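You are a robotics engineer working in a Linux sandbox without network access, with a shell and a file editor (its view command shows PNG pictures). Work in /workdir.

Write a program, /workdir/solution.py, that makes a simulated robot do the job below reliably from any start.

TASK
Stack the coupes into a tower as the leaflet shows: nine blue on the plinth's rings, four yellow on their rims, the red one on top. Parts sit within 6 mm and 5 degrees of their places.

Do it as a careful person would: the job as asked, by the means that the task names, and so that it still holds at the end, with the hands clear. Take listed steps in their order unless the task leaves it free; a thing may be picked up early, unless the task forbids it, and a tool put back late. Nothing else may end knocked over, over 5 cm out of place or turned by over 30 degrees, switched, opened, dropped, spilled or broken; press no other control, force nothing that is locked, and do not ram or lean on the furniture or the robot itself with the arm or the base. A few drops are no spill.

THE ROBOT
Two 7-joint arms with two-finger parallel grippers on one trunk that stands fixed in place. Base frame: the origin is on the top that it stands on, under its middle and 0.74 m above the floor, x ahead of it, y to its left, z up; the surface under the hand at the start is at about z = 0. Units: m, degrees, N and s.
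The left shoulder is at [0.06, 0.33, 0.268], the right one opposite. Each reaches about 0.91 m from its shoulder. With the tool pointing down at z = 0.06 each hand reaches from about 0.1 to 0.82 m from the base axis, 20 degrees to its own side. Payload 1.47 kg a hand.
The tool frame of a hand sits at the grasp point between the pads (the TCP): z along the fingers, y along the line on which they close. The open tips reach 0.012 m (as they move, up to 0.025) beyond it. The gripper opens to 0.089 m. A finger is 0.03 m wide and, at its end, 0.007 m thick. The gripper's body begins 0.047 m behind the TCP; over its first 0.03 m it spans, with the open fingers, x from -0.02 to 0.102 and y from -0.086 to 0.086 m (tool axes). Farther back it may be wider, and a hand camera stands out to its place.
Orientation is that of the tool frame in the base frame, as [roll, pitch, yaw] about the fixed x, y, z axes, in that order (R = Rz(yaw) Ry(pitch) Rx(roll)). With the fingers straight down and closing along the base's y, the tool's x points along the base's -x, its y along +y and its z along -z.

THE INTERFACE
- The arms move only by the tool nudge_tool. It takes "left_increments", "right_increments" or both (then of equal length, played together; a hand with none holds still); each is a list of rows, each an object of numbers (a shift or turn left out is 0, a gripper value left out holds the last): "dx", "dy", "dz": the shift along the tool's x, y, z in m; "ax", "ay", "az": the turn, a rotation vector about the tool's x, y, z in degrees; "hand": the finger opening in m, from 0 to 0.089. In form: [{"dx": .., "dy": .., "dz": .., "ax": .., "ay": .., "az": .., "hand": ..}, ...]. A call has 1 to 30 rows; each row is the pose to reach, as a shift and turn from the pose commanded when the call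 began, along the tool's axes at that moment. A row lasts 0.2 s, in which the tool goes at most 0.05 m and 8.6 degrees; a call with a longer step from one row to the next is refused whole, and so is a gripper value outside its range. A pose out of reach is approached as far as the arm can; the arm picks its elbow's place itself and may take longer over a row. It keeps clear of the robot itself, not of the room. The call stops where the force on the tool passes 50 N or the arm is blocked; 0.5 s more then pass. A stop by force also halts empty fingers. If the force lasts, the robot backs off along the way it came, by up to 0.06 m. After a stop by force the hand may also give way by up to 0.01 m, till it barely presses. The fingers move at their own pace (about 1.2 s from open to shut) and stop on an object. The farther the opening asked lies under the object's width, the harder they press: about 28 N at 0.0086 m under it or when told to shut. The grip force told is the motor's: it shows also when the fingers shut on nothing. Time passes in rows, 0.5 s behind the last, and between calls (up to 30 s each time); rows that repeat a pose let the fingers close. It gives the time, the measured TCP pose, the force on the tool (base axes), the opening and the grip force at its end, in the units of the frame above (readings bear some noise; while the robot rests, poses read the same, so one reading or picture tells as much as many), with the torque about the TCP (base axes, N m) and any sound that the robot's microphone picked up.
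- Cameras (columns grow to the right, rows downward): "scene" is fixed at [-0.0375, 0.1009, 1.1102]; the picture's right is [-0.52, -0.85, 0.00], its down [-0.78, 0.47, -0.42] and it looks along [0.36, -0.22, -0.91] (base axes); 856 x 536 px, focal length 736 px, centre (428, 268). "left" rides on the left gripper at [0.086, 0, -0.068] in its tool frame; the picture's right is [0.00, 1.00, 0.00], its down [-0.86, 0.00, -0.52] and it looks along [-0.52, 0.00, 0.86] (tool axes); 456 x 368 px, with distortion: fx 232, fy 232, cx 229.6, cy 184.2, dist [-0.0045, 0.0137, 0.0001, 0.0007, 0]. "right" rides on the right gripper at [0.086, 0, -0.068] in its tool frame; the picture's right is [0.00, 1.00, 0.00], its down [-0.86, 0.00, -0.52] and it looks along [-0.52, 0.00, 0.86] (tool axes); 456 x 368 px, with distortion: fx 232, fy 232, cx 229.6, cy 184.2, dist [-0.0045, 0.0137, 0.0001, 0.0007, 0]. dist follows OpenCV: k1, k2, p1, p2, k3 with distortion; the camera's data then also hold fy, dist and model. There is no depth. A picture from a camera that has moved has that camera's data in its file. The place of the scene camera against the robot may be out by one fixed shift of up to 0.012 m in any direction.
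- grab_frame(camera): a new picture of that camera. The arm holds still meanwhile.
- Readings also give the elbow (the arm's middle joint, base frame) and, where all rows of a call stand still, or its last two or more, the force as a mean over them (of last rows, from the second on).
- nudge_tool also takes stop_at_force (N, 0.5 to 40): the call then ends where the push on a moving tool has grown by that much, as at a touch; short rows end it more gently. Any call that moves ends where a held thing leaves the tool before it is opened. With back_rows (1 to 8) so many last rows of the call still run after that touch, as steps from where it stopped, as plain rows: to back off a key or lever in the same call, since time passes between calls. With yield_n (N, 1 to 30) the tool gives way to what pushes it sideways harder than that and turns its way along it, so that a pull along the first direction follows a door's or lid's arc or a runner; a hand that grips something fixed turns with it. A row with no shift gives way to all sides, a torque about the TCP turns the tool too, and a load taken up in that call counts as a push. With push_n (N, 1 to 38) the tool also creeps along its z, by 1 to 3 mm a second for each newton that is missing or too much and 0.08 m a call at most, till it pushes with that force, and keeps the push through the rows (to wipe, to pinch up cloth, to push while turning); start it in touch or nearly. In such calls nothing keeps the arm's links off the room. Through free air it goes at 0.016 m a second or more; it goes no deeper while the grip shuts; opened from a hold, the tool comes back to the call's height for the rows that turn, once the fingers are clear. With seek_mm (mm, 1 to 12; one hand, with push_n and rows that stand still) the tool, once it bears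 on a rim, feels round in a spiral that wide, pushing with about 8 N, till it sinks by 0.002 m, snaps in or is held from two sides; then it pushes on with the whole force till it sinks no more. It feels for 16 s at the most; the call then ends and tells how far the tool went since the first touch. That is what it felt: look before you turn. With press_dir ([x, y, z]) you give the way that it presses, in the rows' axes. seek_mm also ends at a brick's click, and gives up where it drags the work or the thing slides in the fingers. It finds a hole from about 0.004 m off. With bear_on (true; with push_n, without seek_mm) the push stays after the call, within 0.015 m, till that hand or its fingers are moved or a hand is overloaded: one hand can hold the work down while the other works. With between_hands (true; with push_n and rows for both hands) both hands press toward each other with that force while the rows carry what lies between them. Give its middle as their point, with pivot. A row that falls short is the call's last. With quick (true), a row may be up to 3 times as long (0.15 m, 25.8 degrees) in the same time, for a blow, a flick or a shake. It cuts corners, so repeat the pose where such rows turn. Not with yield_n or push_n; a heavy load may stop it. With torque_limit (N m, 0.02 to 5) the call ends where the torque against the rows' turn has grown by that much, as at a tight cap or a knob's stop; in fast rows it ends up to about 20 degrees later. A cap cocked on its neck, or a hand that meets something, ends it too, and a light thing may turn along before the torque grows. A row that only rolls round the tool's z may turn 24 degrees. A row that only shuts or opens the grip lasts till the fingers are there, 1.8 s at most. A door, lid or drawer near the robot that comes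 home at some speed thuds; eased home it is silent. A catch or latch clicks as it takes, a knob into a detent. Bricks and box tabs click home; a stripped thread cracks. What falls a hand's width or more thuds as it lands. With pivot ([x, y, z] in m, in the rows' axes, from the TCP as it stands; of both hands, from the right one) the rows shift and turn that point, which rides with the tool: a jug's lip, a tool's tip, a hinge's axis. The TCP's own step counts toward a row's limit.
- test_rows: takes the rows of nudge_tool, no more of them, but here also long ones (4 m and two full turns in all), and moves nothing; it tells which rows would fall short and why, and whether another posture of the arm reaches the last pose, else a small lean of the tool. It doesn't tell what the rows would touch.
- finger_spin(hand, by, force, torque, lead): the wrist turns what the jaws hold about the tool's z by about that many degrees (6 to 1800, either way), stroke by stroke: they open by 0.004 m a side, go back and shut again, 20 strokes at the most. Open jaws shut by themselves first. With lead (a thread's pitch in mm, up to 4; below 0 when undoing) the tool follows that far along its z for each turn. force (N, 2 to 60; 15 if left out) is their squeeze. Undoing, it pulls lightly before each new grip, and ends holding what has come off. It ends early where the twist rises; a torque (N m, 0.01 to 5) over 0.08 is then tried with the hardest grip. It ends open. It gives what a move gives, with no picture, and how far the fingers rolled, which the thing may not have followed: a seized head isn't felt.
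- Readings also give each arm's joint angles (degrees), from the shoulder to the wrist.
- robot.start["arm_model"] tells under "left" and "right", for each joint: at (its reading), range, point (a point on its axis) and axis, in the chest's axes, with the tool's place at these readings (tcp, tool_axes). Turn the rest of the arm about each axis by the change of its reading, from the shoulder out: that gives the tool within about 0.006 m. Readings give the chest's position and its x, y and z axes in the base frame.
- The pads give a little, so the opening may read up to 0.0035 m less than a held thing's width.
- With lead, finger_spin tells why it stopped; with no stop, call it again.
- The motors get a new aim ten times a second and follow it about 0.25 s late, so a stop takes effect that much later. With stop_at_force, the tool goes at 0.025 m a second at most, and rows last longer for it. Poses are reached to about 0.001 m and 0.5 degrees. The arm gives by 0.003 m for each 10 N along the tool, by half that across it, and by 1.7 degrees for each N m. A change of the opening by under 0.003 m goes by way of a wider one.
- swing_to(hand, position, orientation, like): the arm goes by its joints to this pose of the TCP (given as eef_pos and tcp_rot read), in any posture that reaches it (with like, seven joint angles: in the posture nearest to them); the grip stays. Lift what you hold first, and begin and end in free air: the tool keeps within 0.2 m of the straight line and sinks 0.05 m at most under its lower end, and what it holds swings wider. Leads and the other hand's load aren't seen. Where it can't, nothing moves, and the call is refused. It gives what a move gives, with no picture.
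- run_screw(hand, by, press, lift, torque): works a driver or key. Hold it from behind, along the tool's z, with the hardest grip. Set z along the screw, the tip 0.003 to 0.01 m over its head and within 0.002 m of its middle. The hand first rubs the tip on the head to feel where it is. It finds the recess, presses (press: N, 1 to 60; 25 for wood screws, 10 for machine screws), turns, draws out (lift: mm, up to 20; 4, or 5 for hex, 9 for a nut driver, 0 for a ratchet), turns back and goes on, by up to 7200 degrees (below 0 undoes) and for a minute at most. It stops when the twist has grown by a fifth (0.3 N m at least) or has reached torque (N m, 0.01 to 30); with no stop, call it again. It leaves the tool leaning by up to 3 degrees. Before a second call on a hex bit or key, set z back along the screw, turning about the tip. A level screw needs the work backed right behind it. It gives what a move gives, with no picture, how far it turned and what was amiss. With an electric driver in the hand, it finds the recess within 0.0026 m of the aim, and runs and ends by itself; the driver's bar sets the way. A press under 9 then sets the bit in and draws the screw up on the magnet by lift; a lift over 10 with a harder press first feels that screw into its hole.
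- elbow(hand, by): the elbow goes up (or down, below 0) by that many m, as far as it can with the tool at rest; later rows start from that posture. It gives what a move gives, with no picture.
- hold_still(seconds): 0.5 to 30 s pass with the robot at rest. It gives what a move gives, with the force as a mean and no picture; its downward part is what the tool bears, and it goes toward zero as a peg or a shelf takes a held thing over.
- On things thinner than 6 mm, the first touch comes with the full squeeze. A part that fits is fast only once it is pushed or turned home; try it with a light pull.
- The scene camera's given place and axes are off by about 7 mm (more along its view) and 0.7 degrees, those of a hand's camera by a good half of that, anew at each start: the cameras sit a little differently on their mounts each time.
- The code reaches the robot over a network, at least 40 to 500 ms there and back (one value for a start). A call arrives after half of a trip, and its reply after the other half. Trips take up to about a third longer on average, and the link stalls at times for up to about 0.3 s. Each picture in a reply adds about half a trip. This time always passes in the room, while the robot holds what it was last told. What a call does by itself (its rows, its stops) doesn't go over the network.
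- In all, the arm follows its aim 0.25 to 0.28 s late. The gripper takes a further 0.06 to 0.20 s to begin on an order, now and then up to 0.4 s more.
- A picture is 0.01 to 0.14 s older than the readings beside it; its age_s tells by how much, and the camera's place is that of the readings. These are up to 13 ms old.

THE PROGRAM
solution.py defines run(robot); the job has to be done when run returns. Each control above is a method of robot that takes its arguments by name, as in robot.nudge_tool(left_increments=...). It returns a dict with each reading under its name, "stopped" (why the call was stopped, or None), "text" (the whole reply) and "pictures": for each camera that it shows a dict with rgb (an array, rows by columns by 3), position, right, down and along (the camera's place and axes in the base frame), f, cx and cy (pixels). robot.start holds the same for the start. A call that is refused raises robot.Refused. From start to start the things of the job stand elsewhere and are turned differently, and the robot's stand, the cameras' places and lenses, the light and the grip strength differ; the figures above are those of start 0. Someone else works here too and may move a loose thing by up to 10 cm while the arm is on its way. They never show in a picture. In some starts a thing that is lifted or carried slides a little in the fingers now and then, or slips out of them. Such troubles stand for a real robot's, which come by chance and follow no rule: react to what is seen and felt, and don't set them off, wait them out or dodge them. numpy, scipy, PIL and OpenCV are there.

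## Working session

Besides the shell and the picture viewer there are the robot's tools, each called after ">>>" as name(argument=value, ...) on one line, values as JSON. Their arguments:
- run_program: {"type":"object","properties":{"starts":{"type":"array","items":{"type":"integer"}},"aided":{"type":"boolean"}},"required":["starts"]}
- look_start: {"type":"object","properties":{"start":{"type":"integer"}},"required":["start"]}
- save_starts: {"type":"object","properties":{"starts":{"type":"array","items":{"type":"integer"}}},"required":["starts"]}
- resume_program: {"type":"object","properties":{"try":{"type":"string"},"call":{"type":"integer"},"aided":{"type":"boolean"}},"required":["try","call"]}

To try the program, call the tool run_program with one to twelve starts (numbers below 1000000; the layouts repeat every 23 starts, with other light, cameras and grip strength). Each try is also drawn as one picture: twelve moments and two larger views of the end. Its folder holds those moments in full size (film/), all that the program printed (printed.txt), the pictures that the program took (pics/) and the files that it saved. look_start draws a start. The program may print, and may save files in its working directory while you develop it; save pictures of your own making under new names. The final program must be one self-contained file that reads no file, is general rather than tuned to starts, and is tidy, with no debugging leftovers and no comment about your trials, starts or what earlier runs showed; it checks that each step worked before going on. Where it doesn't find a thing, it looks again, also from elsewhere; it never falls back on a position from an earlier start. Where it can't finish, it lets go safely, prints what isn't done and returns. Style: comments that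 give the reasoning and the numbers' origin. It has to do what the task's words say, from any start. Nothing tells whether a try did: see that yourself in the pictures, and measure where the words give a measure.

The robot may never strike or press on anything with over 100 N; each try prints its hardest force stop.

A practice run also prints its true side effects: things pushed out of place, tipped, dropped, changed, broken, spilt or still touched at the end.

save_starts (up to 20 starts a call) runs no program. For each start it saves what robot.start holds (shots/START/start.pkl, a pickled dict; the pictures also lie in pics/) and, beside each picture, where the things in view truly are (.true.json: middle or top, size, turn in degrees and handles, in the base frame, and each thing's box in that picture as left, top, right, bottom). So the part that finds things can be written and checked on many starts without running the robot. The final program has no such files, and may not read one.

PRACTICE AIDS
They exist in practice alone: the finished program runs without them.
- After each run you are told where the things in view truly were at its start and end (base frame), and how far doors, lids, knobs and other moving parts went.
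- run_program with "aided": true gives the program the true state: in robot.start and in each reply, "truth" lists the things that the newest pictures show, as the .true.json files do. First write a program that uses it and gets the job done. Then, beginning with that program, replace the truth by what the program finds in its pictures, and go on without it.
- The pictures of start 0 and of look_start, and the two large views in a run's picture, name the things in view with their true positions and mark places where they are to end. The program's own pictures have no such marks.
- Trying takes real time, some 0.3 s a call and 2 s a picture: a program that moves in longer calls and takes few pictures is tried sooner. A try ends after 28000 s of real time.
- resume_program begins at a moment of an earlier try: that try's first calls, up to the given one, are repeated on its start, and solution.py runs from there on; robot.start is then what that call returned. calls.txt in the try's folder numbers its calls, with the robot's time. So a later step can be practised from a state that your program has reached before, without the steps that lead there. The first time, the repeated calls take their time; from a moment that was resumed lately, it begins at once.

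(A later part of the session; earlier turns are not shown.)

```bash
cd /workdir/dev; cat p3_scene.py
```

```text
# ---------------------------------------------------------------- what is known of the scene

COUNTS = {"blue": 9, "yellow": 4, "red": 1}
CLOSE_ENOUGH = 0.0035   # of the 6 mm allowed; the rest is left for the error of measuring it
WALL = 0.62             # the walls stand 0.64 or more to each side of the table's middle


class Slot:
    """A place in the tower, by its level and its cell in pitches from the plinth's middle."""

    def __init__(self, colour, level, cell):
        self.colour, self.level, self.cell = colour, level, np.array(cell, float)
        self.coupe = None

    def __str__(self):
        return f"{self.colour} at {self.cell.tolist()}"


class Scene:
    """What the cameras have shown: walls, leaflet, plinth, the tower so far and the loose coupes."""

    def __init__(self, robot, arms):
        self.robot, self.arms = robot, arms
        pictures = robot.start["pictures"]
        self.white = {camera: white_of(picture["rgb"]) for camera, picture in pictures.items()}
        self.mounts = {camera: np.zeros(6) for camera in pictures}
        self.first_views = [self.view(arm, pictures) for arm in (None, *arms)]
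        self.leaflet = self.walls = self.plinth = None
        self.note_room(self.first_views)
        self.slots = ([Slot("blue", 0, cell) for cell in RINGS]
                      + [Slot("yellow", 1, cell / 2) for cell in RINGS if cell.all()] + [Slot("red", 2, (0, 0))])
        self.loose = []
        self.leads = []   # places where a coupe went missing, the latest first

    def tower(self):
        return [slot.coupe for slot in self.slots if slot.coupe]

    def held(self):
        return [arm.held for arm in self.arms if arm.load]

    def coupes(self, but=None):
        """The coupes that rest somewhere."""
        return [coupe for coupe in self.loose + self.tower() if coupe is not but]

    def missing(self):
        """The colour of each coupe whose place isn't known."""
        known = [coupe.colour for coupe in self.coupes() + self.held()]
        return [colour for colour, count in COUNTS.items() for _ in range(count - known.count(colour))]

    def lose(self, coupe):
        self.loose = [other for other in self.loose if other is not coupe]
        self.leads.insert(0, coupe.along(HEIGHT / 2)[:2])

    def vacate(self, slot):
        """Count a slot's coupe as loose, and so all those on higher levels, which must come off first."""
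        for other in self.slots:
            if other.coupe and (other is slot or other.level > slot.level):
                self.loose.append(other.coupe)
                other.coupe = None

    def gaps(self):
        return [slot for slot in self.slots if not slot.coupe]

    def sole_of(self, slot):
        return at_height(on_plinth(self.plinth, slot.cell), PLINTH_TOP + slot.level * HEIGHT)

    def off_plinth(self, places):
        """How far these places lie outside the plinth's edge."""
        return np.abs(turned(places[..., :2] - self.plinth[:2], -self.plinth[2])).max(-1) - PLINTH_HALF

    def points(self, coupes):
        """Points all over these coupes and the leaflet."""
        return np.concatenate([coupe.shell() for coupe in coupes] + [leaflet_sheet(self.leaflet, 0.012, margin=0.01)])

    # ------------------------------------------------------------ looking

    def view(self, arm, pictures):
        camera = arm.side if arm else "scene"
        view = View(camera, pictures[camera], self.white[camera], self.mounts[camera],
                    np.vstack([POLE, *(each.bulk(each.angles) for each in self.arms)]))
        if arm:
            view = view.without(hand_corners(arm.pose, arm.read("finger_gap"))[:2])
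            # The finger links and the housing fill the picture's lower edge.
            view.clear[int(0.82 * len(view.clear)):] = 0
        return view

    def look(self, arm=None):
        """A new view from this arm's hand, or from the scene camera."""
        return self.view(arm, self.robot.grab_frame(camera=arm.side if arm else "scene")["pictures"])

    def apart(self, view, coupe):
        """The view less the places where known coupes of the same colour would blur an outline."""
        return view.without(bodies(other for other in self.coupes(but=coupe)
                                   if other.colour == coupe.colour and np.linalg.norm(other.sole - coupe.sole) > 0.03))

    def unexplained(self, view):
        """The view less the leaflet and the known coupes."""
        return view.without([leaflet_sheet(self.leaflet, 0.05, margin=0.01)] + bodies(self.coupes() + self.held(), margin=0.003))

    def resting(self, view, coupe, reaches=(0.008, 0.004, 0.002)):
        """Fit a coupe that rests at a known height and tilt: (coupe, share of agreeing outline)."""
        spin = coupe.axes.apply([0, 0, 10.0], inverse=True)[:2]
        return fit_coupe([self.apart(view, coupe)], coupe, (*STANDING, (0, 0, 0, *spin)), reaches)

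    def note_room(self, views):
        """Find the leaflet, and the y of the right and the left wall."""
        self.leaflet = search_leaflet(views)[1]
        score, middle = search_table(views, self.leaflet[1])
        # A score over 0.6 puts the middle within 0.02. Under it, keep off the walls by either guess.
        guesses = [middle] if score > 0.6 else [middle, self.leaflet[1]]
        self.walls = np.array([max(guesses) - WALL, min(guesses) + WALL])
        dbg("room: leaflet", self.leaflet.round(3), "walls", self.walls.round(3), round(score, 2))  #D

    def note_coupes(self, view):
        """Bring the list of loose coupes up to date with a view, which tells of those on the table."""
        view = view.without(bodies(self.tower() + self.held()))
        for coupe in list(self.loose):
            coloured, shown = coverage(view.without(bodies(other for other in self.loose if other is not coupe)), coupe)
            if shown > 0.7 and coloured < 0.2:
                dbg("  gone", coupe.colour, coupe.sole.round(3), view.camera)  #D
                self.lose(coupe)
        for coupe, share in standing_coupes(view):
            behind = turned(coupe.sole[:2] - self.leaflet[:2], -self.leaflet[2])
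            if share < 0.55 or self.off_plinth(coupe.sole) < 0 or (behind[0] > -0.02 and abs(behind[1]) < 0.22):
                continue
            known = [other for other in self.loose if np.linalg.norm(other.along(0.04) - coupe.along(0.04)) < 0.045]
            # The scene camera is the coarser one, so it only tells of a clear change.
            if known and (known[0].fallen or (view.camera == "scene" and np.linalg.norm(known[0].sole - coupe.sole) < 0.012)):
                continue
            if not known or np.linalg.norm(known[0].sole - coupe.sole) > 0.008: dbg("  new" if not known else "  shifted", coupe.colour, coupe.sole.round(3), view.camera, round(share, 2))  #D
            self.loose = [other for other in self.loose if other not in known] + [coupe]

    def note_strays(self, views):
        """Add missing coupes that have fallen over or stand on the plinth, as two views or more show."""
        for colour in dict.fromkeys(self.missing()):
            coupe = stray_coupe([self.unexplained(view) for view in views], colour)
            if coupe and not coupe.lying:
                # It stands flat on one of the levels, unless it is stuck in a bowl.
                low = coupe.along(HEIGHT / 2)[2] - HEIGHT / 2
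                levels = [0.0] if self.off_plinth(coupe.sole) > 0.01 else PLINTH_TOP + HEIGHT * np.arange(3)
                low = next((z for z in levels if abs(z - low) < 0.012), low)
                coupe = Coupe(colour, at_height(coupe.along(0.06)[:2], low + HEIGHT * coupe.fallen),
                              Rotation.from_euler("x", np.pi * coupe.fallen))
            if coupe:
                dbg("  stray", colour, coupe.along(0.039).round(4), round(coupe.tilt), round(heading(coupe.axis)))  #D
                self.loose.append(coupe)

    def note_tower(self, views):
        """Take the coupes that are no longer in their slots off the books; returns whether all were."""
        upset = {}
        for slot in self.slots:
            if coupe := slot.coupe:
                in_front = [bodies(other for other in self.coupes(but=coupe) if np.linalg.norm(other.along(0.05) - view.position)
                                   < np.linalg.norm(coupe.along(0.05) - view.position)) for view in views]
                bare = [self.apart(view, coupe).without(parts) for view, parts in zip(views, in_front)]
                # With under 40 outline points in view it is hidden, like the middle one below.
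                if sum(outline_edges(view, coupe, 0.004)[4] for view in bare) >= 40:
                    seen, share = fit_coupe(bare, coupe, STANDING, reaches=(0.012, 0.008, 0.004, 0.002))
                    dbg("  tower", slot, round(share, 2), ((seen.sole - coupe.sole) * 1000).round(1), ((seen.sole - self.sole_of(slot)) * 1000).round(1))  #D
                    # These views are good to 2 or 3 mm, the close one after letting go to 1 mm.
                    if share < 0.25 or (np.linalg.norm(seen.sole - coupe.sole) > 0.004
                                        and np.linalg.norm(seen.sole - self.sole_of(slot)) > 0.0055):
                        upset[slot] = (seen, share)
        for slot, (seen, share) in sorted(upset.items(), key=lambda item: -item[0].level):
            print(f"The {slot} is out of place.")
            slot.coupe = seen
            self.vacate(slot)
            if share < 0.5:
                self.lose(seen)
        return not upset

    def hints(self, view):
        """Places on the table that patches of a missing colour point to."""
        view = self.unexplained(view)
        for colour in dict.fromkeys(self.missing()):
            patches = cv2.medianBlur(np.uint8(view.tint[colour] * view.clear > 0.5), 5)
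            thickness = cv2.distanceTransform(patches, cv2.DIST_L2, 3)
            if thickness.max() > 3:
                row, column = np.unravel_index(thickness.argmax(), thickness.shape)
                yield view.on_plane(np.array([[column, row]], float), BOWL_RADIUS)[0]


# ---------------------------------------------------------------- getting about

OVER = 0.025                       # room under a travelling hand or foot; a coupe may slide down a little
LOW = PLINTH_TOP + HEIGHT + OVER   # so this is the least height at which either travels
SWIVELS = (0, -25, 25, -50, 50)    # of the elbow, as the third joint's angle

# A way's steps are legs and, between them, swivels of the elbow or None.
Way = namedtuple("Way", "steps angles")


class Pilot:
    """Finds and follows ways that keep an arm off the robot itself, the room and the things.

    Where rows would lead an arm into the robot, it swings its elbow aside with no regard
    for the walls. So every way is first tried on the model.
    """

    def __init__(self, arms, scene):
        self.arms, self.scene = arms, scene
        self.homes, self.at_home, self.strains = {}, set(), {}

    def other(self, arm):
        return self.arms[arm is self.arms[0]]

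    def beside(self, arm, parked):
        """The balls of the pole and of the other arm, as it stands or as it would when parked."""
        other = self.other(arm)
        angles = self.homes[other][1] if parked and other in self.homes.keys() - self.at_home else other.angles
        # A way that is planned ahead gets a little extra, so that it still holds when it is gone.
        return np.vstack([POLE, other.bulk(angles)]) + (0, 0, 0, 0.002 * parked)

    def spare(self, arm, pose, angles, beside):
        """What is left over the margins to the robot itself, the room and the joints' ends."""
        balls, corners = arm.bulk(angles), hand_corners(pose).reshape(-1, 3)
        robot = min(between(balls[SWINGING], beside) - 0.008, between(balls[WRIST], balls[TRUNK]) - 0.006,
                    clearance(pose, np.vstack([beside, balls[TRUNK]])) - 0.003)
        x, y, z, radius = (np.vstack([balls[SWINGING], at_height(corners, 0)]) - (self.scene.leaflet[0], 0, 0, 0)).T
        # There is a wall on the right, one behind the leaflet, and on the left a cabinet
        # beside the table's far half.
        right, left = self.scene.walls
        room = (np.min([y - right, 0.19 - x, np.maximum(left - y, (-0.33 - x) * (radius > 0) - (radius == 0))], 0) - radius).min()
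        # With the third joint past 72 degrees the elbow is about to flip over to the outside.
        joints = min(arm.slack(angles) - 4, 72 - abs(angles[2]))
        return np.array([robot, min(room, (z - radius).min() * 10 - 0.02), joints / 500])

    def strain(self, arm, pose):
        """A cost for holding a pose: 0 if that is easy, infinite if the arm can't."""
        key = (arm.side, *pose.round(3))
        if key not in self.strains:
            self.strains[key], beside = np.inf, self.beside(arm, parked=True)
            for swivel in SWIVELS:
                angles = arm.posture(pose, swivel)
                if angles is None and swivel == 0:
                    break
                if angles is not None and (spare := self.spare(arm, pose, angles, beside)).min() > 0:
                    self.strains[key] = np.maximum(1 - spare / 0.03, 0).sum() + abs(swivel) / 50
                    break
        return self.strains[key]

    def find_homes(self):
        """Give each arm the resting pose and angles that leave the most room round the plinth."""
        self.strains.clear()
        for arm in self.arms:
            options = []
            for angle, reach, swivel in product(range(-20, 101, 10), (0.30, 0.36, 0.42), SWIVELS):
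                pose = arm.pose_at(at_height(arm.base + reach * unit(angle * arm.outward), 0.36))
                angles = arm.posture(pose, swivel)
                if angles is not None and self.spare(arm, pose, angles, POLE).min() > 0.015:
                    balls = arm.bulk(angles)
                    gaps = np.linalg.norm(balls[:, :2] - self.scene.plinth[:2], axis=1) - balls[:, 3]
                    options.append((np.exp(-gaps / 0.1).sum() * (1 + abs(swivel) / 150), pose, angles))
            if options:
                self.homes[arm] = min(options, key=lambda option: option[0])[1:]
                dbg("home", arm.side, *(v.round(2) for v in self.homes[arm]))  #D
                if np.linalg.norm(self.homes[arm][0][:3] - arm.pose[:3]) > 0.01:
                    self.at_home.discard(arm)

    def crossing(self, arm, start, goal, coupes, loaded, higher, beside):
        """Poses from over the start to over the goal, round what is too tall to pass over."""
        under = max(hand_depth(start), hand_depth(goal), (HEIGHT - 0.006) * loaded)
        floor = max(LOW + under, min(start[2], goal[2])) + higher

        def height(place):
            """Each end's own height holds till hand and load are clear of what stands there."""
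            return max(floor, *(end[2] - max(np.linalg.norm(place[:2] - end[:2]) - 0.18, 0) for end in (start, goal)))

        first, last = backed(start, height(start)), backed(goal, height(goal))
        sheet = leaflet_sheet(self.scene.leaflet, 0.04)
        tops = np.array([coupe.along(HEIGHT) for coupe in coupes]).reshape(-1, 3)
        # An arm can't fold close to its base, and the hand sweeps 0.11 round its TCP.
        zones = [([arm.base], 0.30, 60), (beside, 0.25, 60), (sheet[sheet[:, 2] > floor - under - OVER], 0.08, 200),
                 (sheet[sheet[:, 2] > floor], 0.14, 200), (tops[tops[:, 2] + 0.01 > floor - under], 0.15, 200)]
        if loaded:
            # Should the load slip, it had better not land on another coupe.
            zones += [(tops, 0.09, 4), (tops[tops[:, 2] > HEIGHT + 0.005], 0.11, 10)]
        places = route(first, last, zones)
        share = np.append(0, np.cumsum(np.linalg.norm(np.diff(places, axis=0), axis=1) + 1e-9))
        share /= share[-1]
        poses = first + share[:, None] * (last - first)
        poses[1:-1, :3] = np.reshape([(*place, height(place)) for place in places[1:-1]], (-1, 3))
        # The wrist's own twist changes evenly, so it never passes its end stop.
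        poses[:, 5] = arm.bearing(poses) + arm.twist(first) + share * (arm.twist(last) - arm.twist(first))
        return poses

    def course(self, arm, pose, angles, swivel, legs, beside, points):
        """The angles after a swivel (or None) and some legs; None if the arm has no room."""
        def spare():
            return np.append(self.spare(arm, pose, angles, beside), between(arm.bulk(angles)[SWINGING], points) - 0.015)

        stations = [] if swivel is None else [(pose, angle) for angle in np.linspace(angles[2], swivel, 6)[1:]]
        stations += [(row, None) for run in rows_of(pose, legs) for row in run]
        # A way out of a tight spot may be as tight as the spot, but not get tight again.
        least = np.minimum(spare() - 0.003, 0)
        for pose, angle in stations:
            angles = arm.solve(pose, angles, angle)
            if angles is None or ((left := spare()) < least).any():
                self.why = ("reach" if angles is None else left.round(3), pose.round(2))  #D
                return None
            least = np.clip(left - 0.006, least, 0)
        return angles

    @staticmethod
    def room(pose, points, load, start):
        """The least distance between these points and the hand or the load that it took up at start."""
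        return min(clearance(pose, points), carried(load, start, pose).clearance(points) if load else 1.0)

    def plan(self, arm, start, angles, goal, coupes, load=None, then=(), parked=False):
        """A way between two poses, past these coupes, that lets the legs `then` follow; or None."""
        points, beside = self.scene.points(coupes), self.beside(arm, parked)
        for higher in (0, 0.07, 0.15):
            across = self.crossing(arm, start, goal, coupes, bool(load), higher, beside)
            rooms = [min(self.room(pose, points, load, start) for pose in run)
                     for run in rows_of(start, [across[0], across, goal, *then])]
            if rooms[0] < min(self.room(start, points, load, start), 0.001) or min(rooms[1:]) < 0.001:
                self.why = ("things", np.round(rooms, 3))  #D
                continue
            way = Way([], angles)
            for pose, legs in ((start, [across[0]]), (across[0], [across]), (across[-1], [goal, *then])):
                # Rows leave the elbow a little further out each time round; the tool strays
                # some millimetres while that is undone.
                swivels = [None, *SWIVELS] if abs(way.angles[2]) < 40 else [0, None, *SWIVELS[1:]]
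                for swivel in swivels if self.room(pose, points, load, start) > 0.02 else [None]:
                    after = self.course(arm, pose, way.angles, swivel, legs, beside, points[::7])
                    if after is not None:
                        way = Way(way.steps + [swivel, legs[0]], after)
                        break
                else:
                    break
            else:
                return way
        return None

    def passable(self, arm, legs):
        """Whether the arm and its load get along these legs from where they are."""
        points = self.scene.points(self.scene.coupes())
        return (all(self.room(pose, points, arm.held, arm.pose) > 0.0005 for run in rows_of(arm.pose, legs) for pose in run)
                and self.course(arm, arm.pose, arm.angles, None, legs, self.beside(arm, False), points[::7]) is not None)

    def follow(self, arm, steps):
        """Go along a way's steps, with the legs between two swivels in one move."""
        self.at_home.discard(arm)
        legs = []
        for step in [*(step for step in steps if step is not None), None]:
            if np.ndim(step):
                if np.abs((step - (np.vstack(legs)[-1] if legs else arm.pose)) / (1, 1, 1, 500, 500, 500)).max() > 0.001:
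                    legs.append(step)
                continue
            if legs and not arm.can_follow(legs):
                raise Trouble(f"the {arm.side} arm would fall short")
            arm.move(*legs, step=0.04 if arm.load else 0.048, gap=None if arm.load else OPEN)
            legs = []
            if step is not None:
                arm.swivel_to(step)

    def travel(self, arm, pose):
        """Take the hand to a pose, directly or by way of a stop in front of its arm; returns whether it got there."""
        coupes = self.scene.coupes()
        stops = [arm.pose_at(at_height(arm.base + 0.38 * unit(angle * arm.outward), 0.34)) for angle in (-20, -55, 15)]
        for goals in [[pose]] + [[stop, pose] for stop in stops]:
            way, start = Way([], arm.angles), arm.pose
            for goal in goals:
                part = self.plan(arm, start, way.angles, goal, coupes, arm.load and carried(arm.held, arm.pose, start))
                if not part:
                    dbg("   no way", arm.side, len(goals), goal.round(2), *self.why)  #D
                    break
                way, start = Way(way.steps + part.steps, part.angles), goal
            else:
                self.follow(arm, way.steps)
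                return True
        return False

    def park(self, arm):
        """Take an arm home, if there is a way; returns whether it is there."""
        if arm in self.homes and arm not in self.at_home and self.travel(arm, self.homes[arm][0]):
            swivel, points = self.homes[arm][1][2], self.scene.points([])
            if self.course(arm, arm.pose, arm.angles, swivel, [], self.beside(arm, False), points[::7]) is not None:
                arm.swivel_to(swivel)
            self.at_home.add(arm)
        return arm in self.at_home

    def make_way_for(self, arm):
        """Park the other arm; if this one is in its way, this one goes home first."""
        if not self.park(self.other(arm)) and self.park(arm):
            self.park(self.other(arm))

    def go(self, arm, pose):
        """Take the hand to a pose with the other arm out of the way, if it can get there."""
        if self.strain(arm, pose) == np.inf:
            return False
        self.make_way_for(arm)
        return self.travel(arm, pose)
```

```bash
cd /workdir/dev; sed -n 1,330p p4_job.py
```

```text
# ---------------------------------------------------------------- choosing the next move

GRIP_HEIGHT = HEIGHT - 0.010   # there the pads cover the bowl's straight wall
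CRAMPED = 0.215                # nearer to its own base than this, an arm can't point straight down
PITCHES = (0, 20, -20, 32, -32, 44, -44, -55)   # further down, the camera would meet the table

Move = namedtuple("Move", "arm coupe pick put sole slot")


def grip_pose(coupe, pitch, yaw):
    """The tool round a bowl, 5 mm toward the camera and so away from the neighbours in the tower."""
    pose = np.array([*coupe.along(GRIP_HEIGHT), 180.0, pitch, yaw])
    return shifted(pose, axes_of(pose).apply((0.005, 0, -0.004)))


def can_stand(pose, coupe):
    """Whether the hand, which turns with the coupe, stays above it when it is stood up."""
    return axes_of(pose).apply([0, 0, -1.0]) @ coupe.axis > 0.3


def set_down(pose, coupe, sole):
    """The tool pose that brings the coupe, held as it is at `pose`, to `sole`.

    It comes upright where the grip allows that, else on its side with the hand on top.
    """
    up = coupe.axis
    if not can_stand(pose, coupe):
        up = np.cross(np.cross(up, axes_of(pose).apply([0, 0, -1.0])), up)
    turn = Rotation.align_vectors([0, 0, 1.0], up)[0]
    angles = (turn * axes_of(pose)).as_euler("xyz", degrees=True)
    return np.concatenate([sole + turn.apply(pose[:3] - coupe.sole), pose[3:] + wrap(angles - pose[3:])])


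def over(pick):
    """The pose from which a coupe gets a last look, with the whole hand over the rims."""
    return backed(pick, max(LOW + hand_depth(pick), pick[2] + 0.06))


def alike(move, other):
    return (move.arm is other.arm and np.linalg.norm(move.pick[:3] - other.pick[:3]) < 0.02
            and np.abs(move.pick[4:] - other.pick[4:]).sum() < 25
            and np.linalg.norm(move.sole - other.sole) < 0.05 and abs(move.put[5] - other.put[5]) < 30)


class Planner:
    """Chooses which arm takes which coupe where, and with what grip."""

    def __init__(self, arms, scene, pilot):
        self.arms, self.scene, self.pilot = arms, scene, pilot
        self.failed, self.spots_used = [], []
        # Bowls stand 6 mm apart, too close for a finger. So each level grows from one corner
        # along a diagonal, with the fingers across it and the camera ahead, where it sees the
        # foot on bare slate. Take the diagonal that suits the arms best.
        fronts = [cell for cell in RINGS if cell.all()]
        tables = [self.slot_costs(front) for front in fronts]
        scores = [table.min(0).sum() + 0.1 * table.sum() + abs(wrap(scene.plinth[2] + heading(front))) / 45
                  for front, table in zip(fronts, tables)]
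        self.front, costs = fronts[np.argmin(scores)], tables[np.argmin(scores)]
        self.can_fill = {arm: {slot for slot, cost in zip(scene.slots, row) if cost < 20} for arm, row in zip(arms, costs)}
        dbg("front", self.front, np.round(scores, 1), "\n", costs.round(1))  #D

    def slot_costs(self, front):
        """[arm, slot]: the cost of the best put if the tower grows toward this corner, 20 if there is none."""
        self.front, costs = front, []
        for slot in self.scene.slots:
            coupe = Coupe(slot.colour, self.scene.sole_of(slot))
            points = self.scene.points([Coupe(other.colour, self.scene.sole_of(other)) for other in self.scene.slots
                                        if self.precedes(other, slot)])
            costs.append([min([cost for cost, _ in self.slot_puts(arm, coupe, grip_pose(coupe, 0, 0), slot, points)], default=20)
                          for arm in self.arms])
        return np.transpose(costs)

    def precedes(self, slot, other):
        return slot.level < other.level or (slot.level == other.level and slot is not other
                                            and ((other.cell - slot.cell) * self.front >= 0).all())

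    def next_slots(self):
        gaps = self.scene.gaps()
        return [slot for slot in gaps if not any(self.precedes(other, slot) for other in gaps)]

    @property
    def ahead(self):
        return self.scene.plinth[2] + heading(self.front)

    def entry(self, move):
        """The pose in which the coupe is measured before it goes in: up a little, and ahead."""
        return shifted(move.put, (*(0.02 * unit(self.ahead) * bool(move.slot)), OVER))

    # ------------------------------------------------------------ grips

    def ranked(self, arm, poses, points):
        """(cost, pose) of those poses that the arm can hold with its hand off these points."""
        points = points[np.linalg.norm(points[:, :2] - poses[0][:2], axis=1) < 0.3]
        for pose in poses:
            # The wrist ends at 175 degrees, and near that the elbow swings wide.
            if abs(arm.twist(pose)) < 140 and (room := clearance(pose, points)) > 0.002 and self.pilot.strain(arm, pose) < np.inf:
                yield 0.005 / min(room, 0.02) + self.pilot.strain(arm, pose), pose

    def grip(self, coupe, pitch, yaw):
        """The pose for a grip, raised if the fingers, which grow 2 mm as they shut, would meet table or plinth."""
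        pose = grip_pose(coupe, pitch, yaw)
        floor = PLINTH_TOP * (self.scene.off_plinth(hand_corners(pose)[:2]).min() < 0.012)
        return raised(pose, np.clip(floor + 0.005 + hand_depth(pose) - pose[2], 0, 0.015))

    def picks(self, arm, coupe, pitch, points):
        bearing = arm.bearing(coupe.sole)
        if coupe.lying:
            # The fingers must close square to its axis.
            twists = wrap(heading(coupe.axis) + np.array([0, 180]) - bearing)
        elif self.scene.off_plinth(coupe.sole) < 0:
            twists = wrap(self.ahead + np.arange(0, 360, 15) - bearing)
        else:
            twists = np.arange(-135, 136, 15)
        return self.ranked(arm, [self.grip(coupe, pitch, bearing + twist) for twist in twists], points)

    def puts(self, arm, coupe, pick, sole, twists, points):
        pose = set_down(pick, coupe, sole)
        return self.ranked(arm, [np.array([*(sole[:2] + turned(pose[:2] - sole[:2], yaw - pose[5])), *pose[2:5], yaw])
                                 for yaw in arm.bearing(sole) + np.asarray(twists)], points)

    def slot_puts(self, arm, coupe, pick, slot, points):
        sole = self.scene.sole_of(slot)
        twists = wrap(self.ahead - arm.bearing(sole) + np.array([0, -20, 20, -40, 40, -60, 60, 180]))
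        return [(cost + abs(wrap(pose[5] - self.ahead)) / 30, pose) for cost, pose in self.puts(arm, coupe, pick, sole, twists, points)]

    def grasps(self, arm, coupe, pitches, points, stand=True):
        """Lists of (cost, pose) picks that can, or can't, stand the coupe up; those in one list hold it alike."""
        if arm.load:
            yield from [[(0.0, arm.pose)]] * (can_stand(arm.pose, coupe) == stand)
            return
        for pitch in pitches:
            picks = list(self.picks(arm, coupe, pitch, points))
            if coupe.lying:
                yield from ([pick] for pick in picks if can_stand(pick[1], coupe) == stand)
            elif picks and can_stand(picks[0][1], coupe) == stand:
                yield picks

    def pairings(self, arm, coupe, picks, puts):
        """A few unlike combinations of (cost, pose) picks and (cost, pose, sole, slot) puts."""
        options = [(pick_cost + put_cost + (abs(arm.twist(pick) - arm.twist(put)) + abs(arm.twist(pick) - arm.twist(arm.pose))) / 300,
                    Move(arm, coupe, pick, put, sole, slot)) for pick_cost, pick in picks for put_cost, put, sole, slot in puts]
        tried = []
        for _, move in sorted(options, key=lambda option: option[0]):
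            if len(tried) < 4 and not any(alike(move, other) for other in tried + self.failed):
                tried.append(move)
                yield move

    # ------------------------------------------------------------ moves

    def into_tower(self, coupes, arms, pitches=(0,)):
        """Moves that bring one of these coupes straight into the tower, best first."""
        slots = self.next_slots()

        def effort(pair):
            """Near coupes first, with the nearer arm and few changes of arm. An arm that can
            fill only some slots goes first, lest its coupes have to be handed over."""
            arm, coupe = pair
            return (np.linalg.norm(coupe.sole[:2] - self.scene.plinth[:2]) + 0.4 * (arm in self.pilot.at_home)
                    + 3 * max(arm.reach(coupe.sole) - self.pilot.other(arm).reach(coupe.sole), 0)
                    - any(slot.colour == coupe.colour and slot not in self.can_fill[arm] for slot in self.scene.gaps()))

        for arm, coupe in sorted(product(arms, coupes), key=effort):
            if coupe.colour == slots[0].colour and not coupe.fallen:
                points = self.scene.points(self.scene.coupes(but=coupe))
                for picks in self.grasps(arm, coupe, pitches, points):
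                    # The slots nearest the arm's base are best left to the other arm.
                    yield from self.pairings(arm, coupe, picks, [
                        (cost - arm.reach(pose), pose, self.scene.sole_of(slot), slot)
                        for slot in slots for cost, pose in self.slot_puts(arm, coupe, picks[0][1], slot, points)])

    def free_spots(self, arm, coupe, taker, shunned):
        """Soles on the bare table, nearest first, where the taker can grip a coupe from above."""
        scene, spots = self.scene, table_grid(0.03).reshape(-1, 2)
        good = ((scene.off_plinth(spots) > 0.06) & (np.abs(spots[:, 1] - scene.walls.mean()) < WALL - 0.14)
                & (spots[:, 0] > 0.12) & (spots[:, 0] < scene.leaflet[0] - 0.06)
                & (np.maximum(arm.reach(spots), taker.reach(spots)) < 0.68)
                & (np.min([each.reach(spots) for each in self.arms], 0) > CRAMPED + 0.03))
        for place, room in ([(other.along(0.04), 0.085 + 0.04 * other.fallen) for other in scene.coupes(but=coupe)]
                            + [(place, 0.17) for place in shunned] + [(place, 0.02) for place in self.spots_used]):
            good &= np.linalg.norm(spots - place[:2], axis=1) > room
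        points, chosen = scene.points(scene.coupes(but=coupe)), []
        for spot in sorted(at_height(spots[good], 0), key=lambda spot: np.linalg.norm(spot - coupe.sole)):
            if all(np.linalg.norm(spot - other) > 0.05 for other in chosen):
                chosen.append(spot)
                if any(self.picks(taker, Coupe(coupe.colour, spot), 0, points)):
                    yield spot

    def aside(self, coupe, arms, shunned, stand=True):
        """Moves that stand or lay a coupe on the table, where an arm that can build with it can get it."""
        points = self.scene.points(self.scene.coupes(but=coupe))
        slots = ([slot for slot in self.next_slots() if slot.colour == coupe.colour]
                 or [slot for slot in self.scene.gaps() if slot.colour == coupe.colour])
        for arm in sorted(arms, key=lambda arm: arm.reach(coupe.sole)):
            for taker in sorted((arm, self.pilot.other(arm)), key=lambda taker: -len(self.can_fill[taker] & set(slots))):
                spots = None
                for picks in self.grasps(arm, coupe, PITCHES, points, stand):
                    if spots is None:
                        spots = [spot + (0, 0, 0 if stand else BOWL_RADIUS)
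                                 for spot in islice(self.free_spots(arm, coupe, taker, shunned), 12)]
                    yield from self.pairings(arm, coupe, picks, [
                        (cost + 4 * np.linalg.norm(spot - coupe.sole), pose, spot, None) for spot in spots
                        for cost, pose in self.puts(arm, coupe, picks[0][1], spot, np.arange(-135, 136, 45), points)])

    def awkward(self, coupe):
        """Whether a coupe has fallen, is on the plinth, or can't be gripped from straight above."""
        points = self.scene.points(self.scene.coupes(but=coupe))
        return (coupe.fallen or self.scene.off_plinth(coupe.sole) < 0.02
                or not any(any(self.picks(arm, coupe, 0, points)) for arm in sorted(self.arms, key=lambda arm: arm.reach(coupe.sole))))

    def clearing(self, place, spared, shunned):
        """Moves that take away the loose coupes round a place, but for the spared ones."""
        near = sorted((coupe for coupe in self.scene.loose if coupe not in spared and np.linalg.norm(coupe.sole[:2] - place[:2]) < 0.16),
                      key=lambda coupe: np.linalg.norm(coupe.sole - place))
        yield from self.into_tower(near, self.arms)
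        for coupe in near:
            yield from self.aside(coupe, self.arms, shunned)

    def moves(self):
        """All moves that help, the most urgent first."""
        scene = self.scene
        # The tower could later bar the way to the awkward coupes, so they come out first.
        awkward = sorted(filter(self.awkward, scene.loose), key=lambda coupe: (
            -coupe.sole[2].round(2), min(self.arms, key=lambda arm: arm.reach(coupe.sole)) in self.pilot.at_home))
        shunned = [coupe.sole for coupe in awkward]
        for arm in self.arms:
            if arm.load:
                yield from self.into_tower([arm.held], [arm])
                yield from self.aside(arm.held, [arm], shunned, can_stand(arm.pose, arm.held))
                return
        for coupe in awkward:
            yield from self.into_tower([coupe], self.arms)
            yield from self.aside(coupe, self.arms, [other.sole for other in awkward if other is not coupe])
        for coupe in awkward:
            yield from self.clearing(coupe.sole, awkward, shunned)
            if coupe.fallen:
                # One that is upside down, or can't be got from the rim's side, takes two turns.
                yield from self.aside(coupe, self.arms, shunned, stand=False)
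        yield from self.into_tower(scene.loose, self.arms)
        wanted = [coupe for coupe in scene.loose if coupe.colour == self.next_slots()[0].colour]
        if any(self.can_fill[arm] & set(self.next_slots()) for arm in self.arms):
            # No arm that can fill the slot gets to a coupe for it: hand one over.
            for coupe in sorted(wanted, key=lambda coupe: -np.linalg.norm(coupe.sole[:2] - scene.plinth[:2])):
                if not any(np.linalg.norm(coupe.sole - spot) < 0.01 for spot in self.spots_used[-1:]):
                    yield from self.aside(coupe, self.arms, shunned)
        yield from self.into_tower(wanted, self.arms, PITCHES[1:5])
        for slot in self.next_slots() if wanted else ():
            yield from self.clearing(scene.sole_of(slot), [], [scene.sole_of(slot)])

    def ways(self, move, parked):
        """The ways to the coupe and on to its place, if the arm can also get home from there."""
        arm, plan, others = move.arm, self.pilot.plan, self.scene.coupes(but=move.coupe)
        fetch = (Way([], arm.angles) if arm.load else
                 plan(arm, arm.pose, arm.angles, over(move.pick), others + [move.coupe], then=[move.pick], parked=parked))
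        carry = fetch and plan(arm, move.pick, fetch.angles, self.entry(move), others, move.coupe, [move.put], parked)
        if carry and (arm not in self.pilot.homes or plan(arm, move.put, carry.angles, self.pilot.homes[arm][0],
                                                          others + [carried(move.coupe, move.pick, move.put)], parked=True)):
            return fetch, carry
        dbg("  no", "leave" if carry else "carry" if fetch else "fetch", arm.side, move.coupe.sole.round(3), round(arm.twist(move.pick)), round(move.pick[4]), "->", move.sole.round(3), round(arm.twist(move.put)), *self.pilot.why)  #D
        return None

    def choose(self):
        return next((move for move in self.moves() if self.ways(move, parked=True)), None)


# ---------------------------------------------------------------- the job

class Job:
    def __init__(self, robot):
        self.robot = robot
        self.arms = [Arm(robot, "left"), Arm(robot, "right")]
        self.scene = Scene(robot, self.arms)
        self.pilot = Pilot(self.arms, self.scene)
        self.planner = None
        self.mishaps = (Trouble, robot.Refused, ValueError)   # the last from a fit with nothing to go by
        self.unfound = 0        # so many coupes were still missing after the last search
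        self.impasses = 0       # so often no move was found since the tower last grew
        self.in_doubt = False   # whether the tower is due for a look

    # ------------------------------------------------------------ finding things

    def find_plinth(self, views):
        """The plinth's rough place, from these views or else from over the table."""
        contrast, plinth = max((search_plinth(view) for view in views), key=lambda hit: hit[0])
        for (x, y), arm in product(((0.42, 0.22), (0.36, 0.10), (0.46, 0.0), (0.30, 0.05)), self.arms):
            # With all nine rings in view the contrast is 0.2 or more, with six under 0.15.
            if contrast < 0.17 and self.pilot.travel(arm, arm.pose_at((x, y * arm.outward, 0.36))):
                contrast, plinth = max((search_plinth(self.scene.look(eye)) for eye in (arm, None)), key=lambda hit: hit[0])
        if contrast < 0.17:
            raise Trouble("the plinth was not found")
        return plinth

    def sight_plinth(self, view, sightings):
        """Add the view and the plinth's place in it to the sightings, if its rings are clear."""
        known = sightings[-1][1] if sightings else self.scene.plinth
        contrast, rough = search_plinth(view)
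        rough, agreeing = follow_plinth(view, rough if contrast >= 0.17 else known)
        dbg("cal", view.camera, round(contrast, 2), agreeing, rough.round(4))  #D
        if agreeing > 60 and (contrast >= 0.17 or view.camera != "scene"):
            # It looks the same after a quarter turn, but its rings must keep their numbers.
            sightings.append((view, rough - (0, 0, 90 * round((rough[2] - known[2]) / 90))))

    def survey(self):
        """Find the plinth, calibrate the cameras on its rings, then find the room and the coupes."""
        scene, sightings = self.scene, []
        views, scene.first_views = scene.first_views or [scene.look()], []
        scene.plinth = self.find_plinth(views)
        for arm in self.arms * 2:
            if sum(view.camera == arm.side for view, _ in sightings) >= 2:
                continue
            self.pilot.find_homes()
            for twist, aside in ((-100, 0.07), (0, -0.04), (100, 0.07))[::1 if arm.twist(arm.pose) < 0 else -1]:
                aside = max(aside, 0.29 - arm.reach(scene.plinth))
                place = scene.plinth[:2] + aside * unit(arm.bearing(scene.plinth))
                if any(self.pilot.go(arm, arm.pose_at(at_height(place, z), twist * share))
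                       for z, share in product((0.22, 0.28), (1.0, 0.7, 0.4))):
                    views.append(scene.look(arm))
                    self.sight_plinth(views[-1], sightings)
            scene.note_room(views)
        if not sightings:
            raise Trouble("the plinth's rings were not seen well enough")
        # With both arms parked, the scene camera sees the plinth and the table round it.
        self.park_all()
        views.append(scene.look())
        for view in views[0], views[-1]:
            self.sight_plinth(view, sightings)
        scene.plinth, mounts, error = calibrate(sightings)
        if error > 0.6:
            raise Trouble("the views of the plinth's rings don't agree")
```

```bash
cd /workdir/dev; sed -n 330,620p p4_job.py; cat dbg.py
```

```text
            raise Trouble("the views of the plinth's rings don't agree")
        scene.mounts.update(mounts)
        for view in views:
            view.remount(scene.mounts[view.camera])
        scene.note_room(views)
        self.pilot.find_homes()
        for view in views:
            scene.note_coupes(view)
        self.planner = Planner(self.arms, scene, self.pilot)
        dbg(f"plinth at {scene.plinth.round(4)}, rings fit to {error:.2f} mm; leaflet at {scene.leaflet.round(3)}; middle {scene.walls.mean():.3f}")  #D

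    def look_at(self, place, twists, count):
        """So many views of a place, as far as they can be had, from the sides that the twists give."""
        z = max([0.25] + [coupe.sole[2] + HEIGHT + 0.085 for coupe in self.scene.tower() if np.linalg.norm(coupe.sole[:2] - place) < 0.3])
        arms = sorted(self.arms, key=lambda arm: (arm.reach(place) < 0.1, arm.reach(place) + 0.1 * (arm in self.pilot.at_home)))
        views = []
        for arm, twist in product(arms, twists):
            yaw = arm.bearing(place) + twist
            # The camera looks back under the hand, so the hand goes beyond the place.
            if len(views) < count and any(self.pilot.go(arm, np.array([*(place + beyond * unit(yaw)), z, 180, 0, yaw]))
                                          for beyond in (0.08, 0.16, 0.24, 0.0)):
                views.append(self.scene.look(arm))
        return views

    def search(self):
        """Look for the missing coupes: where they went missing, wherever their colour shows, and all over the table."""
        scene, views, visited = self.scene, [], []
        lookouts = [(arm, (x, scene.walls.mean() + aside * arm.outward), twist) for arm in self.arms
                    for x, aside, twist in ((0.38, 0.42, 0), (0.45, 0.28, -130 * arm.outward), (0.30, 0.08, 0), (0.48, 0.05, 0),
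                                            (0.24, 0.48, 0), (0.54, 0.40, 0), (0.2, 0.0, 90 * arm.outward))]
        lookouts.sort(key=lambda lookout: lookout[0] in self.pilot.at_home)
        hints, fresh = scene.leads[:2], [scene.look()]
        while scene.missing():
            for view in fresh:
                scene.note_coupes(view)
            # The scene camera is too coarse, and too often behind an arm, to tell an attitude.
            views += [view for view in fresh if view.camera != "scene"]
            if len(views) > 1 and fresh:
                scene.note_strays(views[-4:])
            hints += [hint for view in fresh for hint in scene.hints(view)]
            hints = [hint for hint in hints if all(np.linalg.norm(hint - place) > 0.1 for place in visited)]
            if not scene.missing():
                break
            if hints and len(visited) < 8:
                dbg("  hint", hints[0].round(3), scene.missing())  #D
                visited.append(hints[0])
                fresh = self.look_at(hints[0], (-50, 50, 0, -110, 110), 2)
            elif lookouts:
                arm, place, twist = lookouts.pop(0)
                fresh = [scene.look(arm)] if self.pilot.go(arm, arm.pose_at((*place, 0.34), twist)) else []
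            else:
                break
        scene.leads, self.unfound = [], len(scene.missing())
        dbg("searched; missing", scene.missing(), len(scene.loose))  #D

    def inspect(self):
        """Look at the tower from all round; if something is amiss, look again once that is sorted out."""
        views = self.look_at(self.scene.plinth[:2], (-120, -40, 40, 120), 4) if self.scene.tower() else []
        self.in_doubt = not self.scene.note_tower(views)

    # ------------------------------------------------------------ handling a coupe

    def fetch(self, move):
        """Go to a coupe, take a last look, and grip it; returns the way on to its place."""
        arm, scene, coupe = move.arm, self.scene, move.coupe
        if not self.pilot.go(arm, over(move.pick)):
            raise Trouble(f"the {arm.side} hand has no way to the {coupe.colour} coupe")
        # Any coupe may have been moved while the arm was on its way.
        view = scene.look(arm)
        seen, share = scene.resting(view, coupe, reaches=(0.014, 0.008, 0.004, 0.002))
        scene.lose(coupe)
        scene.loose += [seen] * (share >= 0.5)
        for each in scene.look(), view:
            scene.note_coupes(each)
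        if share < 0.5:
            raise Trouble(f"the {coupe.colour} coupe is not where it was seen")
        scene.loose = [other for other in scene.loose if np.linalg.norm(other.along(0.04) - seen.along(0.04)) > 0.04] + [seen]
        if len(scene.missing()) > self.unfound:
            raise Trouble("another coupe is not where it was seen")
        yaw = move.pick[5] + wrap(heading(seen.axis) - heading(coupe.axis)) * coupe.lying
        move = move._replace(coupe=seen, pick=self.planner.grip(seen, move.pick[4], yaw))
        ways = self.planner.ways(move, parked=False)
        if not ways:
            raise Trouble(f"the {coupe.colour} coupe can't be got as planned")
        self.pilot.follow(arm, ways[0].steps)
        scene.lose(seen)
        if arm.feel_to(move.pick, force=4):
            raise Trouble("the fingers met something on their way down")
        gap = arm.set_gap(SHUT)
        dbg("pick", arm.side, coupe.colour, seen.sole.round(4), "moved", ((seen.sole - coupe.sole) * 1000).round(1), round(share, 2), "gap", gap, arm.read("grip_force"), "twist", round(arm.twist(move.pick)), "pitch", move.pick[4], "swivels", ways[0].steps[::2], ways[1].steps[::2])  #D
        if not arm.holding or abs(gap - 2 * BOWL_RADIUS) > 0.006:
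            raise Trouble("the fingers did not close on a bowl")
        arm.held = seen
        return ways[1]

    def measure_held(self, arm, view, rests_at=None):
        """Update the held coupe's pose from a view; returns whether its outline was found.

        Between the pads it can slide and swing, but hardly go sideways.
        """
        guess, across = arm.held, axes_of(arm.pose).apply([0, 1.0, 0])
        if rests_at is not None:
            guess.sole[2] = rests_at
        swing = guess.axes.apply(across, inverse=True)[:2]
        freedom = np.array([(*np.cross(across, (0, 0, 0.005)), 0, 0), (*across * 0.002, 0, 0),
                            (0, 0, 0.005 if rests_at is None else 0.0003, 0, 0),
                            (0, 0, 0, *swing * 6), (0, 0, 0, -swing[1] * 0.5, swing[0] * 0.5)])
        view, best = self.scene.apart(view, guess), (guess, 0.0)
        for swung in (0, -2, 2, -4, 4):
            coupe, share = fit_coupe([view], guess.moved(swung * freedom[3]), freedom, reaches=(0.009, 0.005, 0.003, 0.002))
            if share > best[1] and np.linalg.norm(coupe.along(GRIP_HEIGHT) - guess.along(GRIP_HEIGHT)) < 0.018:
                best = (coupe, share)
            if best[1] > 0.7:
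                break
        dbg("  held", ((best[0].sole - guess.sole) * 1000).round(1), "tilt %.1f" % best[0].tilt, round(best[1], 2), "gap", arm.read("finger_gap"))  #D
        if best[1] > 0.4:
            arm.held = best[0]
        return best[1] > 0.4

    def lower(self, arm, sole):
        """Lower the held coupe till it touches down on a sole's place."""
        goal = set_down(arm.pose, arm.held, sole)
        touched = arm.feel_to(raised(goal, 0.005), force=3) or arm.feel_to(raised(goal, -0.006), force=2, fine=0.011)
        dbg("  down", touched, ((arm.held.sole - sole) * 1000).round(1))  #D
        if not touched or arm.held.sole[2] - sole[2] > 0.008:
            raise Trouble("the coupe did not touch down where it should")

    def look_ahead(self, move):
        """From the entry: measure the coupe in the hand, and make sure that its place is as it was."""
        arm, scene = move.arm, self.scene
        view = scene.look(arm)
        self.measure_held(arm, view)
        scene.note_coupes(view)
        if move.slot and not scene.tower():
            plinth, agreeing = follow_plinth(view.without(bodies(scene.held())), scene.plinth)
            dbg("  plinth", agreeing, ((plinth - scene.plinth) * (1000, 1000, 1)).round(1))  #D
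            if agreeing < 20 or np.linalg.norm(plinth[:2] - scene.plinth[:2]) > 0.003:
                self.planner = None
                raise Trouble("the plinth is not where it was")

    def deliver(self, move, way):
        """Carry the held coupe to its place, set it down by touch, let go and look at it."""
        arm, scene, sole = move.arm, self.scene, move.sole
        self.pilot.follow(arm, way.steps[:-1])
        if arm.feel_to(way.steps[-1], force=3):
            raise Trouble("the coupe met something on its way down")
        self.look_ahead(move)
        goal = set_down(arm.pose, arm.held, sole)
        near = shifted(goal, (*(arm.pose - move.put)[:2] / 5, 0.009))
        if not self.pilot.passable(arm, [near, goal]):
            raise Trouble("there is no room for the coupe as it is held now")
        if arm.feel_to(near, force=3):
            raise Trouble("the coupe met something on its way in")
        self.lower(arm, sole)
        for _ in range(2 if move.slot else 0):
            if (not self.measure_held(arm, scene.look(arm), rests_at=sole[2])
                    or (np.linalg.norm((arm.held.sole - sole)[:2]) < CLOSE_ENOUGH / 2 and arm.held.tilt < 3)):
                break
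            arm.move(raised(arm.pose, 0.005), raised(set_down(arm.pose, arm.held, sole), 0.008))
            self.lower(arm, sole)
        coupe = Coupe(move.coupe.colour, sole, arm.held.axes if arm.held.tilt > 45 else Rotation.identity())
        arm.let_go()
        scene.leads.insert(0, sole[:2])
        arm.move(backed(arm.pose, arm.pose[2] + 0.045), step=0.025)
        seen, share = scene.resting(scene.look(arm), coupe)
        dbg(f"{move.slot}: off by {((seen.sole - sole) * 1000).round(1)} mm", round(share, 2), arm.side, arm.reading["t"], sole.round(4))  #D
        if share < 0.4:
            raise Trouble("the coupe is not where it was let go")
        if move.slot and np.linalg.norm(seen.sole - sole) < CLOSE_ENOUGH:
            move.slot.coupe, self.impasses = seen, 0
            # Each level gets a look before anything is built on it.
            self.in_doubt |= all(gap.level != move.slot.level for gap in scene.gaps())
        else:
            scene.loose.append(seen)
            self.planner.spots_used.append(sole)

    def carry_out(self, move):
        if move.arm.load:
            self.pilot.make_way_for(move.arm)
            ways = self.planner.ways(move, parked=False)
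            if not ways:
                raise Trouble("there is no way to set the coupe down")
        self.deliver(move, ways[1] if move.arm.load else self.fetch(move))

    # ------------------------------------------------------------ the whole

    def park_all(self):
        # One arm may have to wait till the other is out of its way.
        for arm in self.arms * 2:
            self.pilot.park(arm)

    def recover(self):
        """After trouble: get the hands clear, and find out what they hold."""
        # A coupe that has fallen rolls for up to three seconds.
        reading = self.robot.hold_still(seconds=3)
        for arm in self.arms:
            arm.settle(reading, arm.pose)
            if arm.load and arm.holding:
                arm.move(raised(arm.pose, 0.015))
                self.measure_held(arm, self.scene.look(arm))
                continue
            if arm.load:
                self.scene.leads.insert(0, arm.pose[:2])
            if arm.load or arm.read("finger_gap") < OPEN - 0.005:
                arm.let_go()
            if arm.pose[2] < LOW + hand_depth(arm.pose) - 0.01:
                arm.move(over(arm.pose), step=0.025)
        # What fell, or was met, may have upset the tower.
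        self.in_doubt |= len(self.scene.missing()) > self.unfound

    def loosen(self):
        """No move was found: change what may stand in the way; returns whether anything is left to try."""
        self.impasses += 1
        blockers = [slot for slot in self.scene.slots if slot.coupe
                    and any(self.planner.precedes(gap, slot) for gap in self.scene.gaps())]
        dbg("IMPASSE", self.impasses, [(c.colour, c.sole.round(3), round(c.tilt)) for c in self.scene.loose], [str(s) for s in self.planner.next_slots()], self.scene.missing())  #D
        if self.impasses > 1 and blockers and not self.scene.missing():
            # The fingers don't fit into a hole in the tower, so what was built after it comes off.
            self.scene.vacate(max(blockers, key=lambda slot: (slot.level, slot.cell @ self.planner.front)))
        elif self.impasses > 2:
            return False
        self.planner.failed.clear()
        self.planner.spots_used.clear()
        self.unfound = 0
        self.park_all()
        return True

    def step(self):
        """Do what is most urgent; returns whether there is more to do."""
        scene = self.scene
        self.unfound = min(self.unfound, len(scene.missing()))
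        if not self.planner:
            self.survey()
        elif len(scene.missing()) > self.unfound and not scene.held():
            self.search()
        elif self.in_doubt and not scene.held():
            self.inspect()
        elif not scene.gaps():
            return False
        elif move := self.planner.choose():
            # A move that goes wrong stays on this list, so that the next try differs.
            self.planner.failed.append(move)
            self.carry_out(move)
            self.planner.failed.pop()
        else:
            return self.loosen()
        return True

    def finish(self):
        """Set down what is still in a hand, right where it is, and take the hands away."""
        for arm in self.arms:
            if arm.load:
                with suppress(*self.mishaps):
                    arm.feel_to(raised(arm.pose, -arm.held.shell()[:, 2].min() - 0.005), force=2)
                with suppress(*self.mishaps):
                    arm.let_go()
                    arm.move(backed(arm.pose, arm.pose[2] + 0.06), step=0.025)
        with suppress(*self.mishaps):
            self.park_all()

    def build(self):
        # Fourteen coupes take some 20 steps, and a mishap 3 to 5 more.
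        in_a_row = 0
        for _ in range(90):
            try:
                if in_a_row:
                    self.recover()
                if not self.step():
                    break
                in_a_row = 0
            except self.mishaps as trouble:
                print(f"Trouble: {trouble}.")
                dbg("TROUBLE", trouble, *(arm.pose.round(3) for arm in self.arms if arm not in self.pilot.at_home), "" if isinstance(trouble, Trouble) else __import__("traceback").format_exc())  #D
                in_a_row += 1
                if in_a_row > 7:
                    break
        self.finish()
        gaps = self.scene.gaps()
        print("Not done: " + ", ".join(map(str, gaps)) + "." if gaps else "The tower stands.")


def run(robot):
    Job(robot).build()


class Recorder:
    def __init__(self, robot):
        self._robot, self.start, self.Refused, self.log = robot, robot.start, robot.Refused, [("start", {}, robot.start)]

    def __getattr__(self, name):
        def call(**kwargs):
            try:
                reply = getattr(self._robot, name)(**kwargs)
            except self.Refused as refusal:
                self.log.append((name, kwargs, {"refused": str(refusal)}))
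                raise
            self.log.append((name, kwargs, reply))
            return reply
        return call

    def save(self):
        import pickle
        def slim(reply):
            reply = dict(reply)
            if reply.get("pictures"):
                reply["pictures"] = {c: {k: v for k, v in p.items() if k != "rgb"} for c, p in reply["pictures"].items()}
            return reply
        pickle.dump([(n, k, slim(r)) for n, k, r in self.log], open("log.pkl", "wb"))


np.set_printoptions(suppress=True, linewidth=200)
RECORDER = None


def dbg(*words):
    print("[%d]" % (len(RECORDER.log) - 1 if RECORDER else 0), *words, file=OUT, flush=True)


def run(robot):
    global RECORDER, OUT
    OUT = None if type(robot).__name__ == "Mock" else open("dbg.txt", "w")
    RECORDER = Recorder(robot)
    try:
        Job(RECORDER).build()
    finally:
        RECORDER.save()
```

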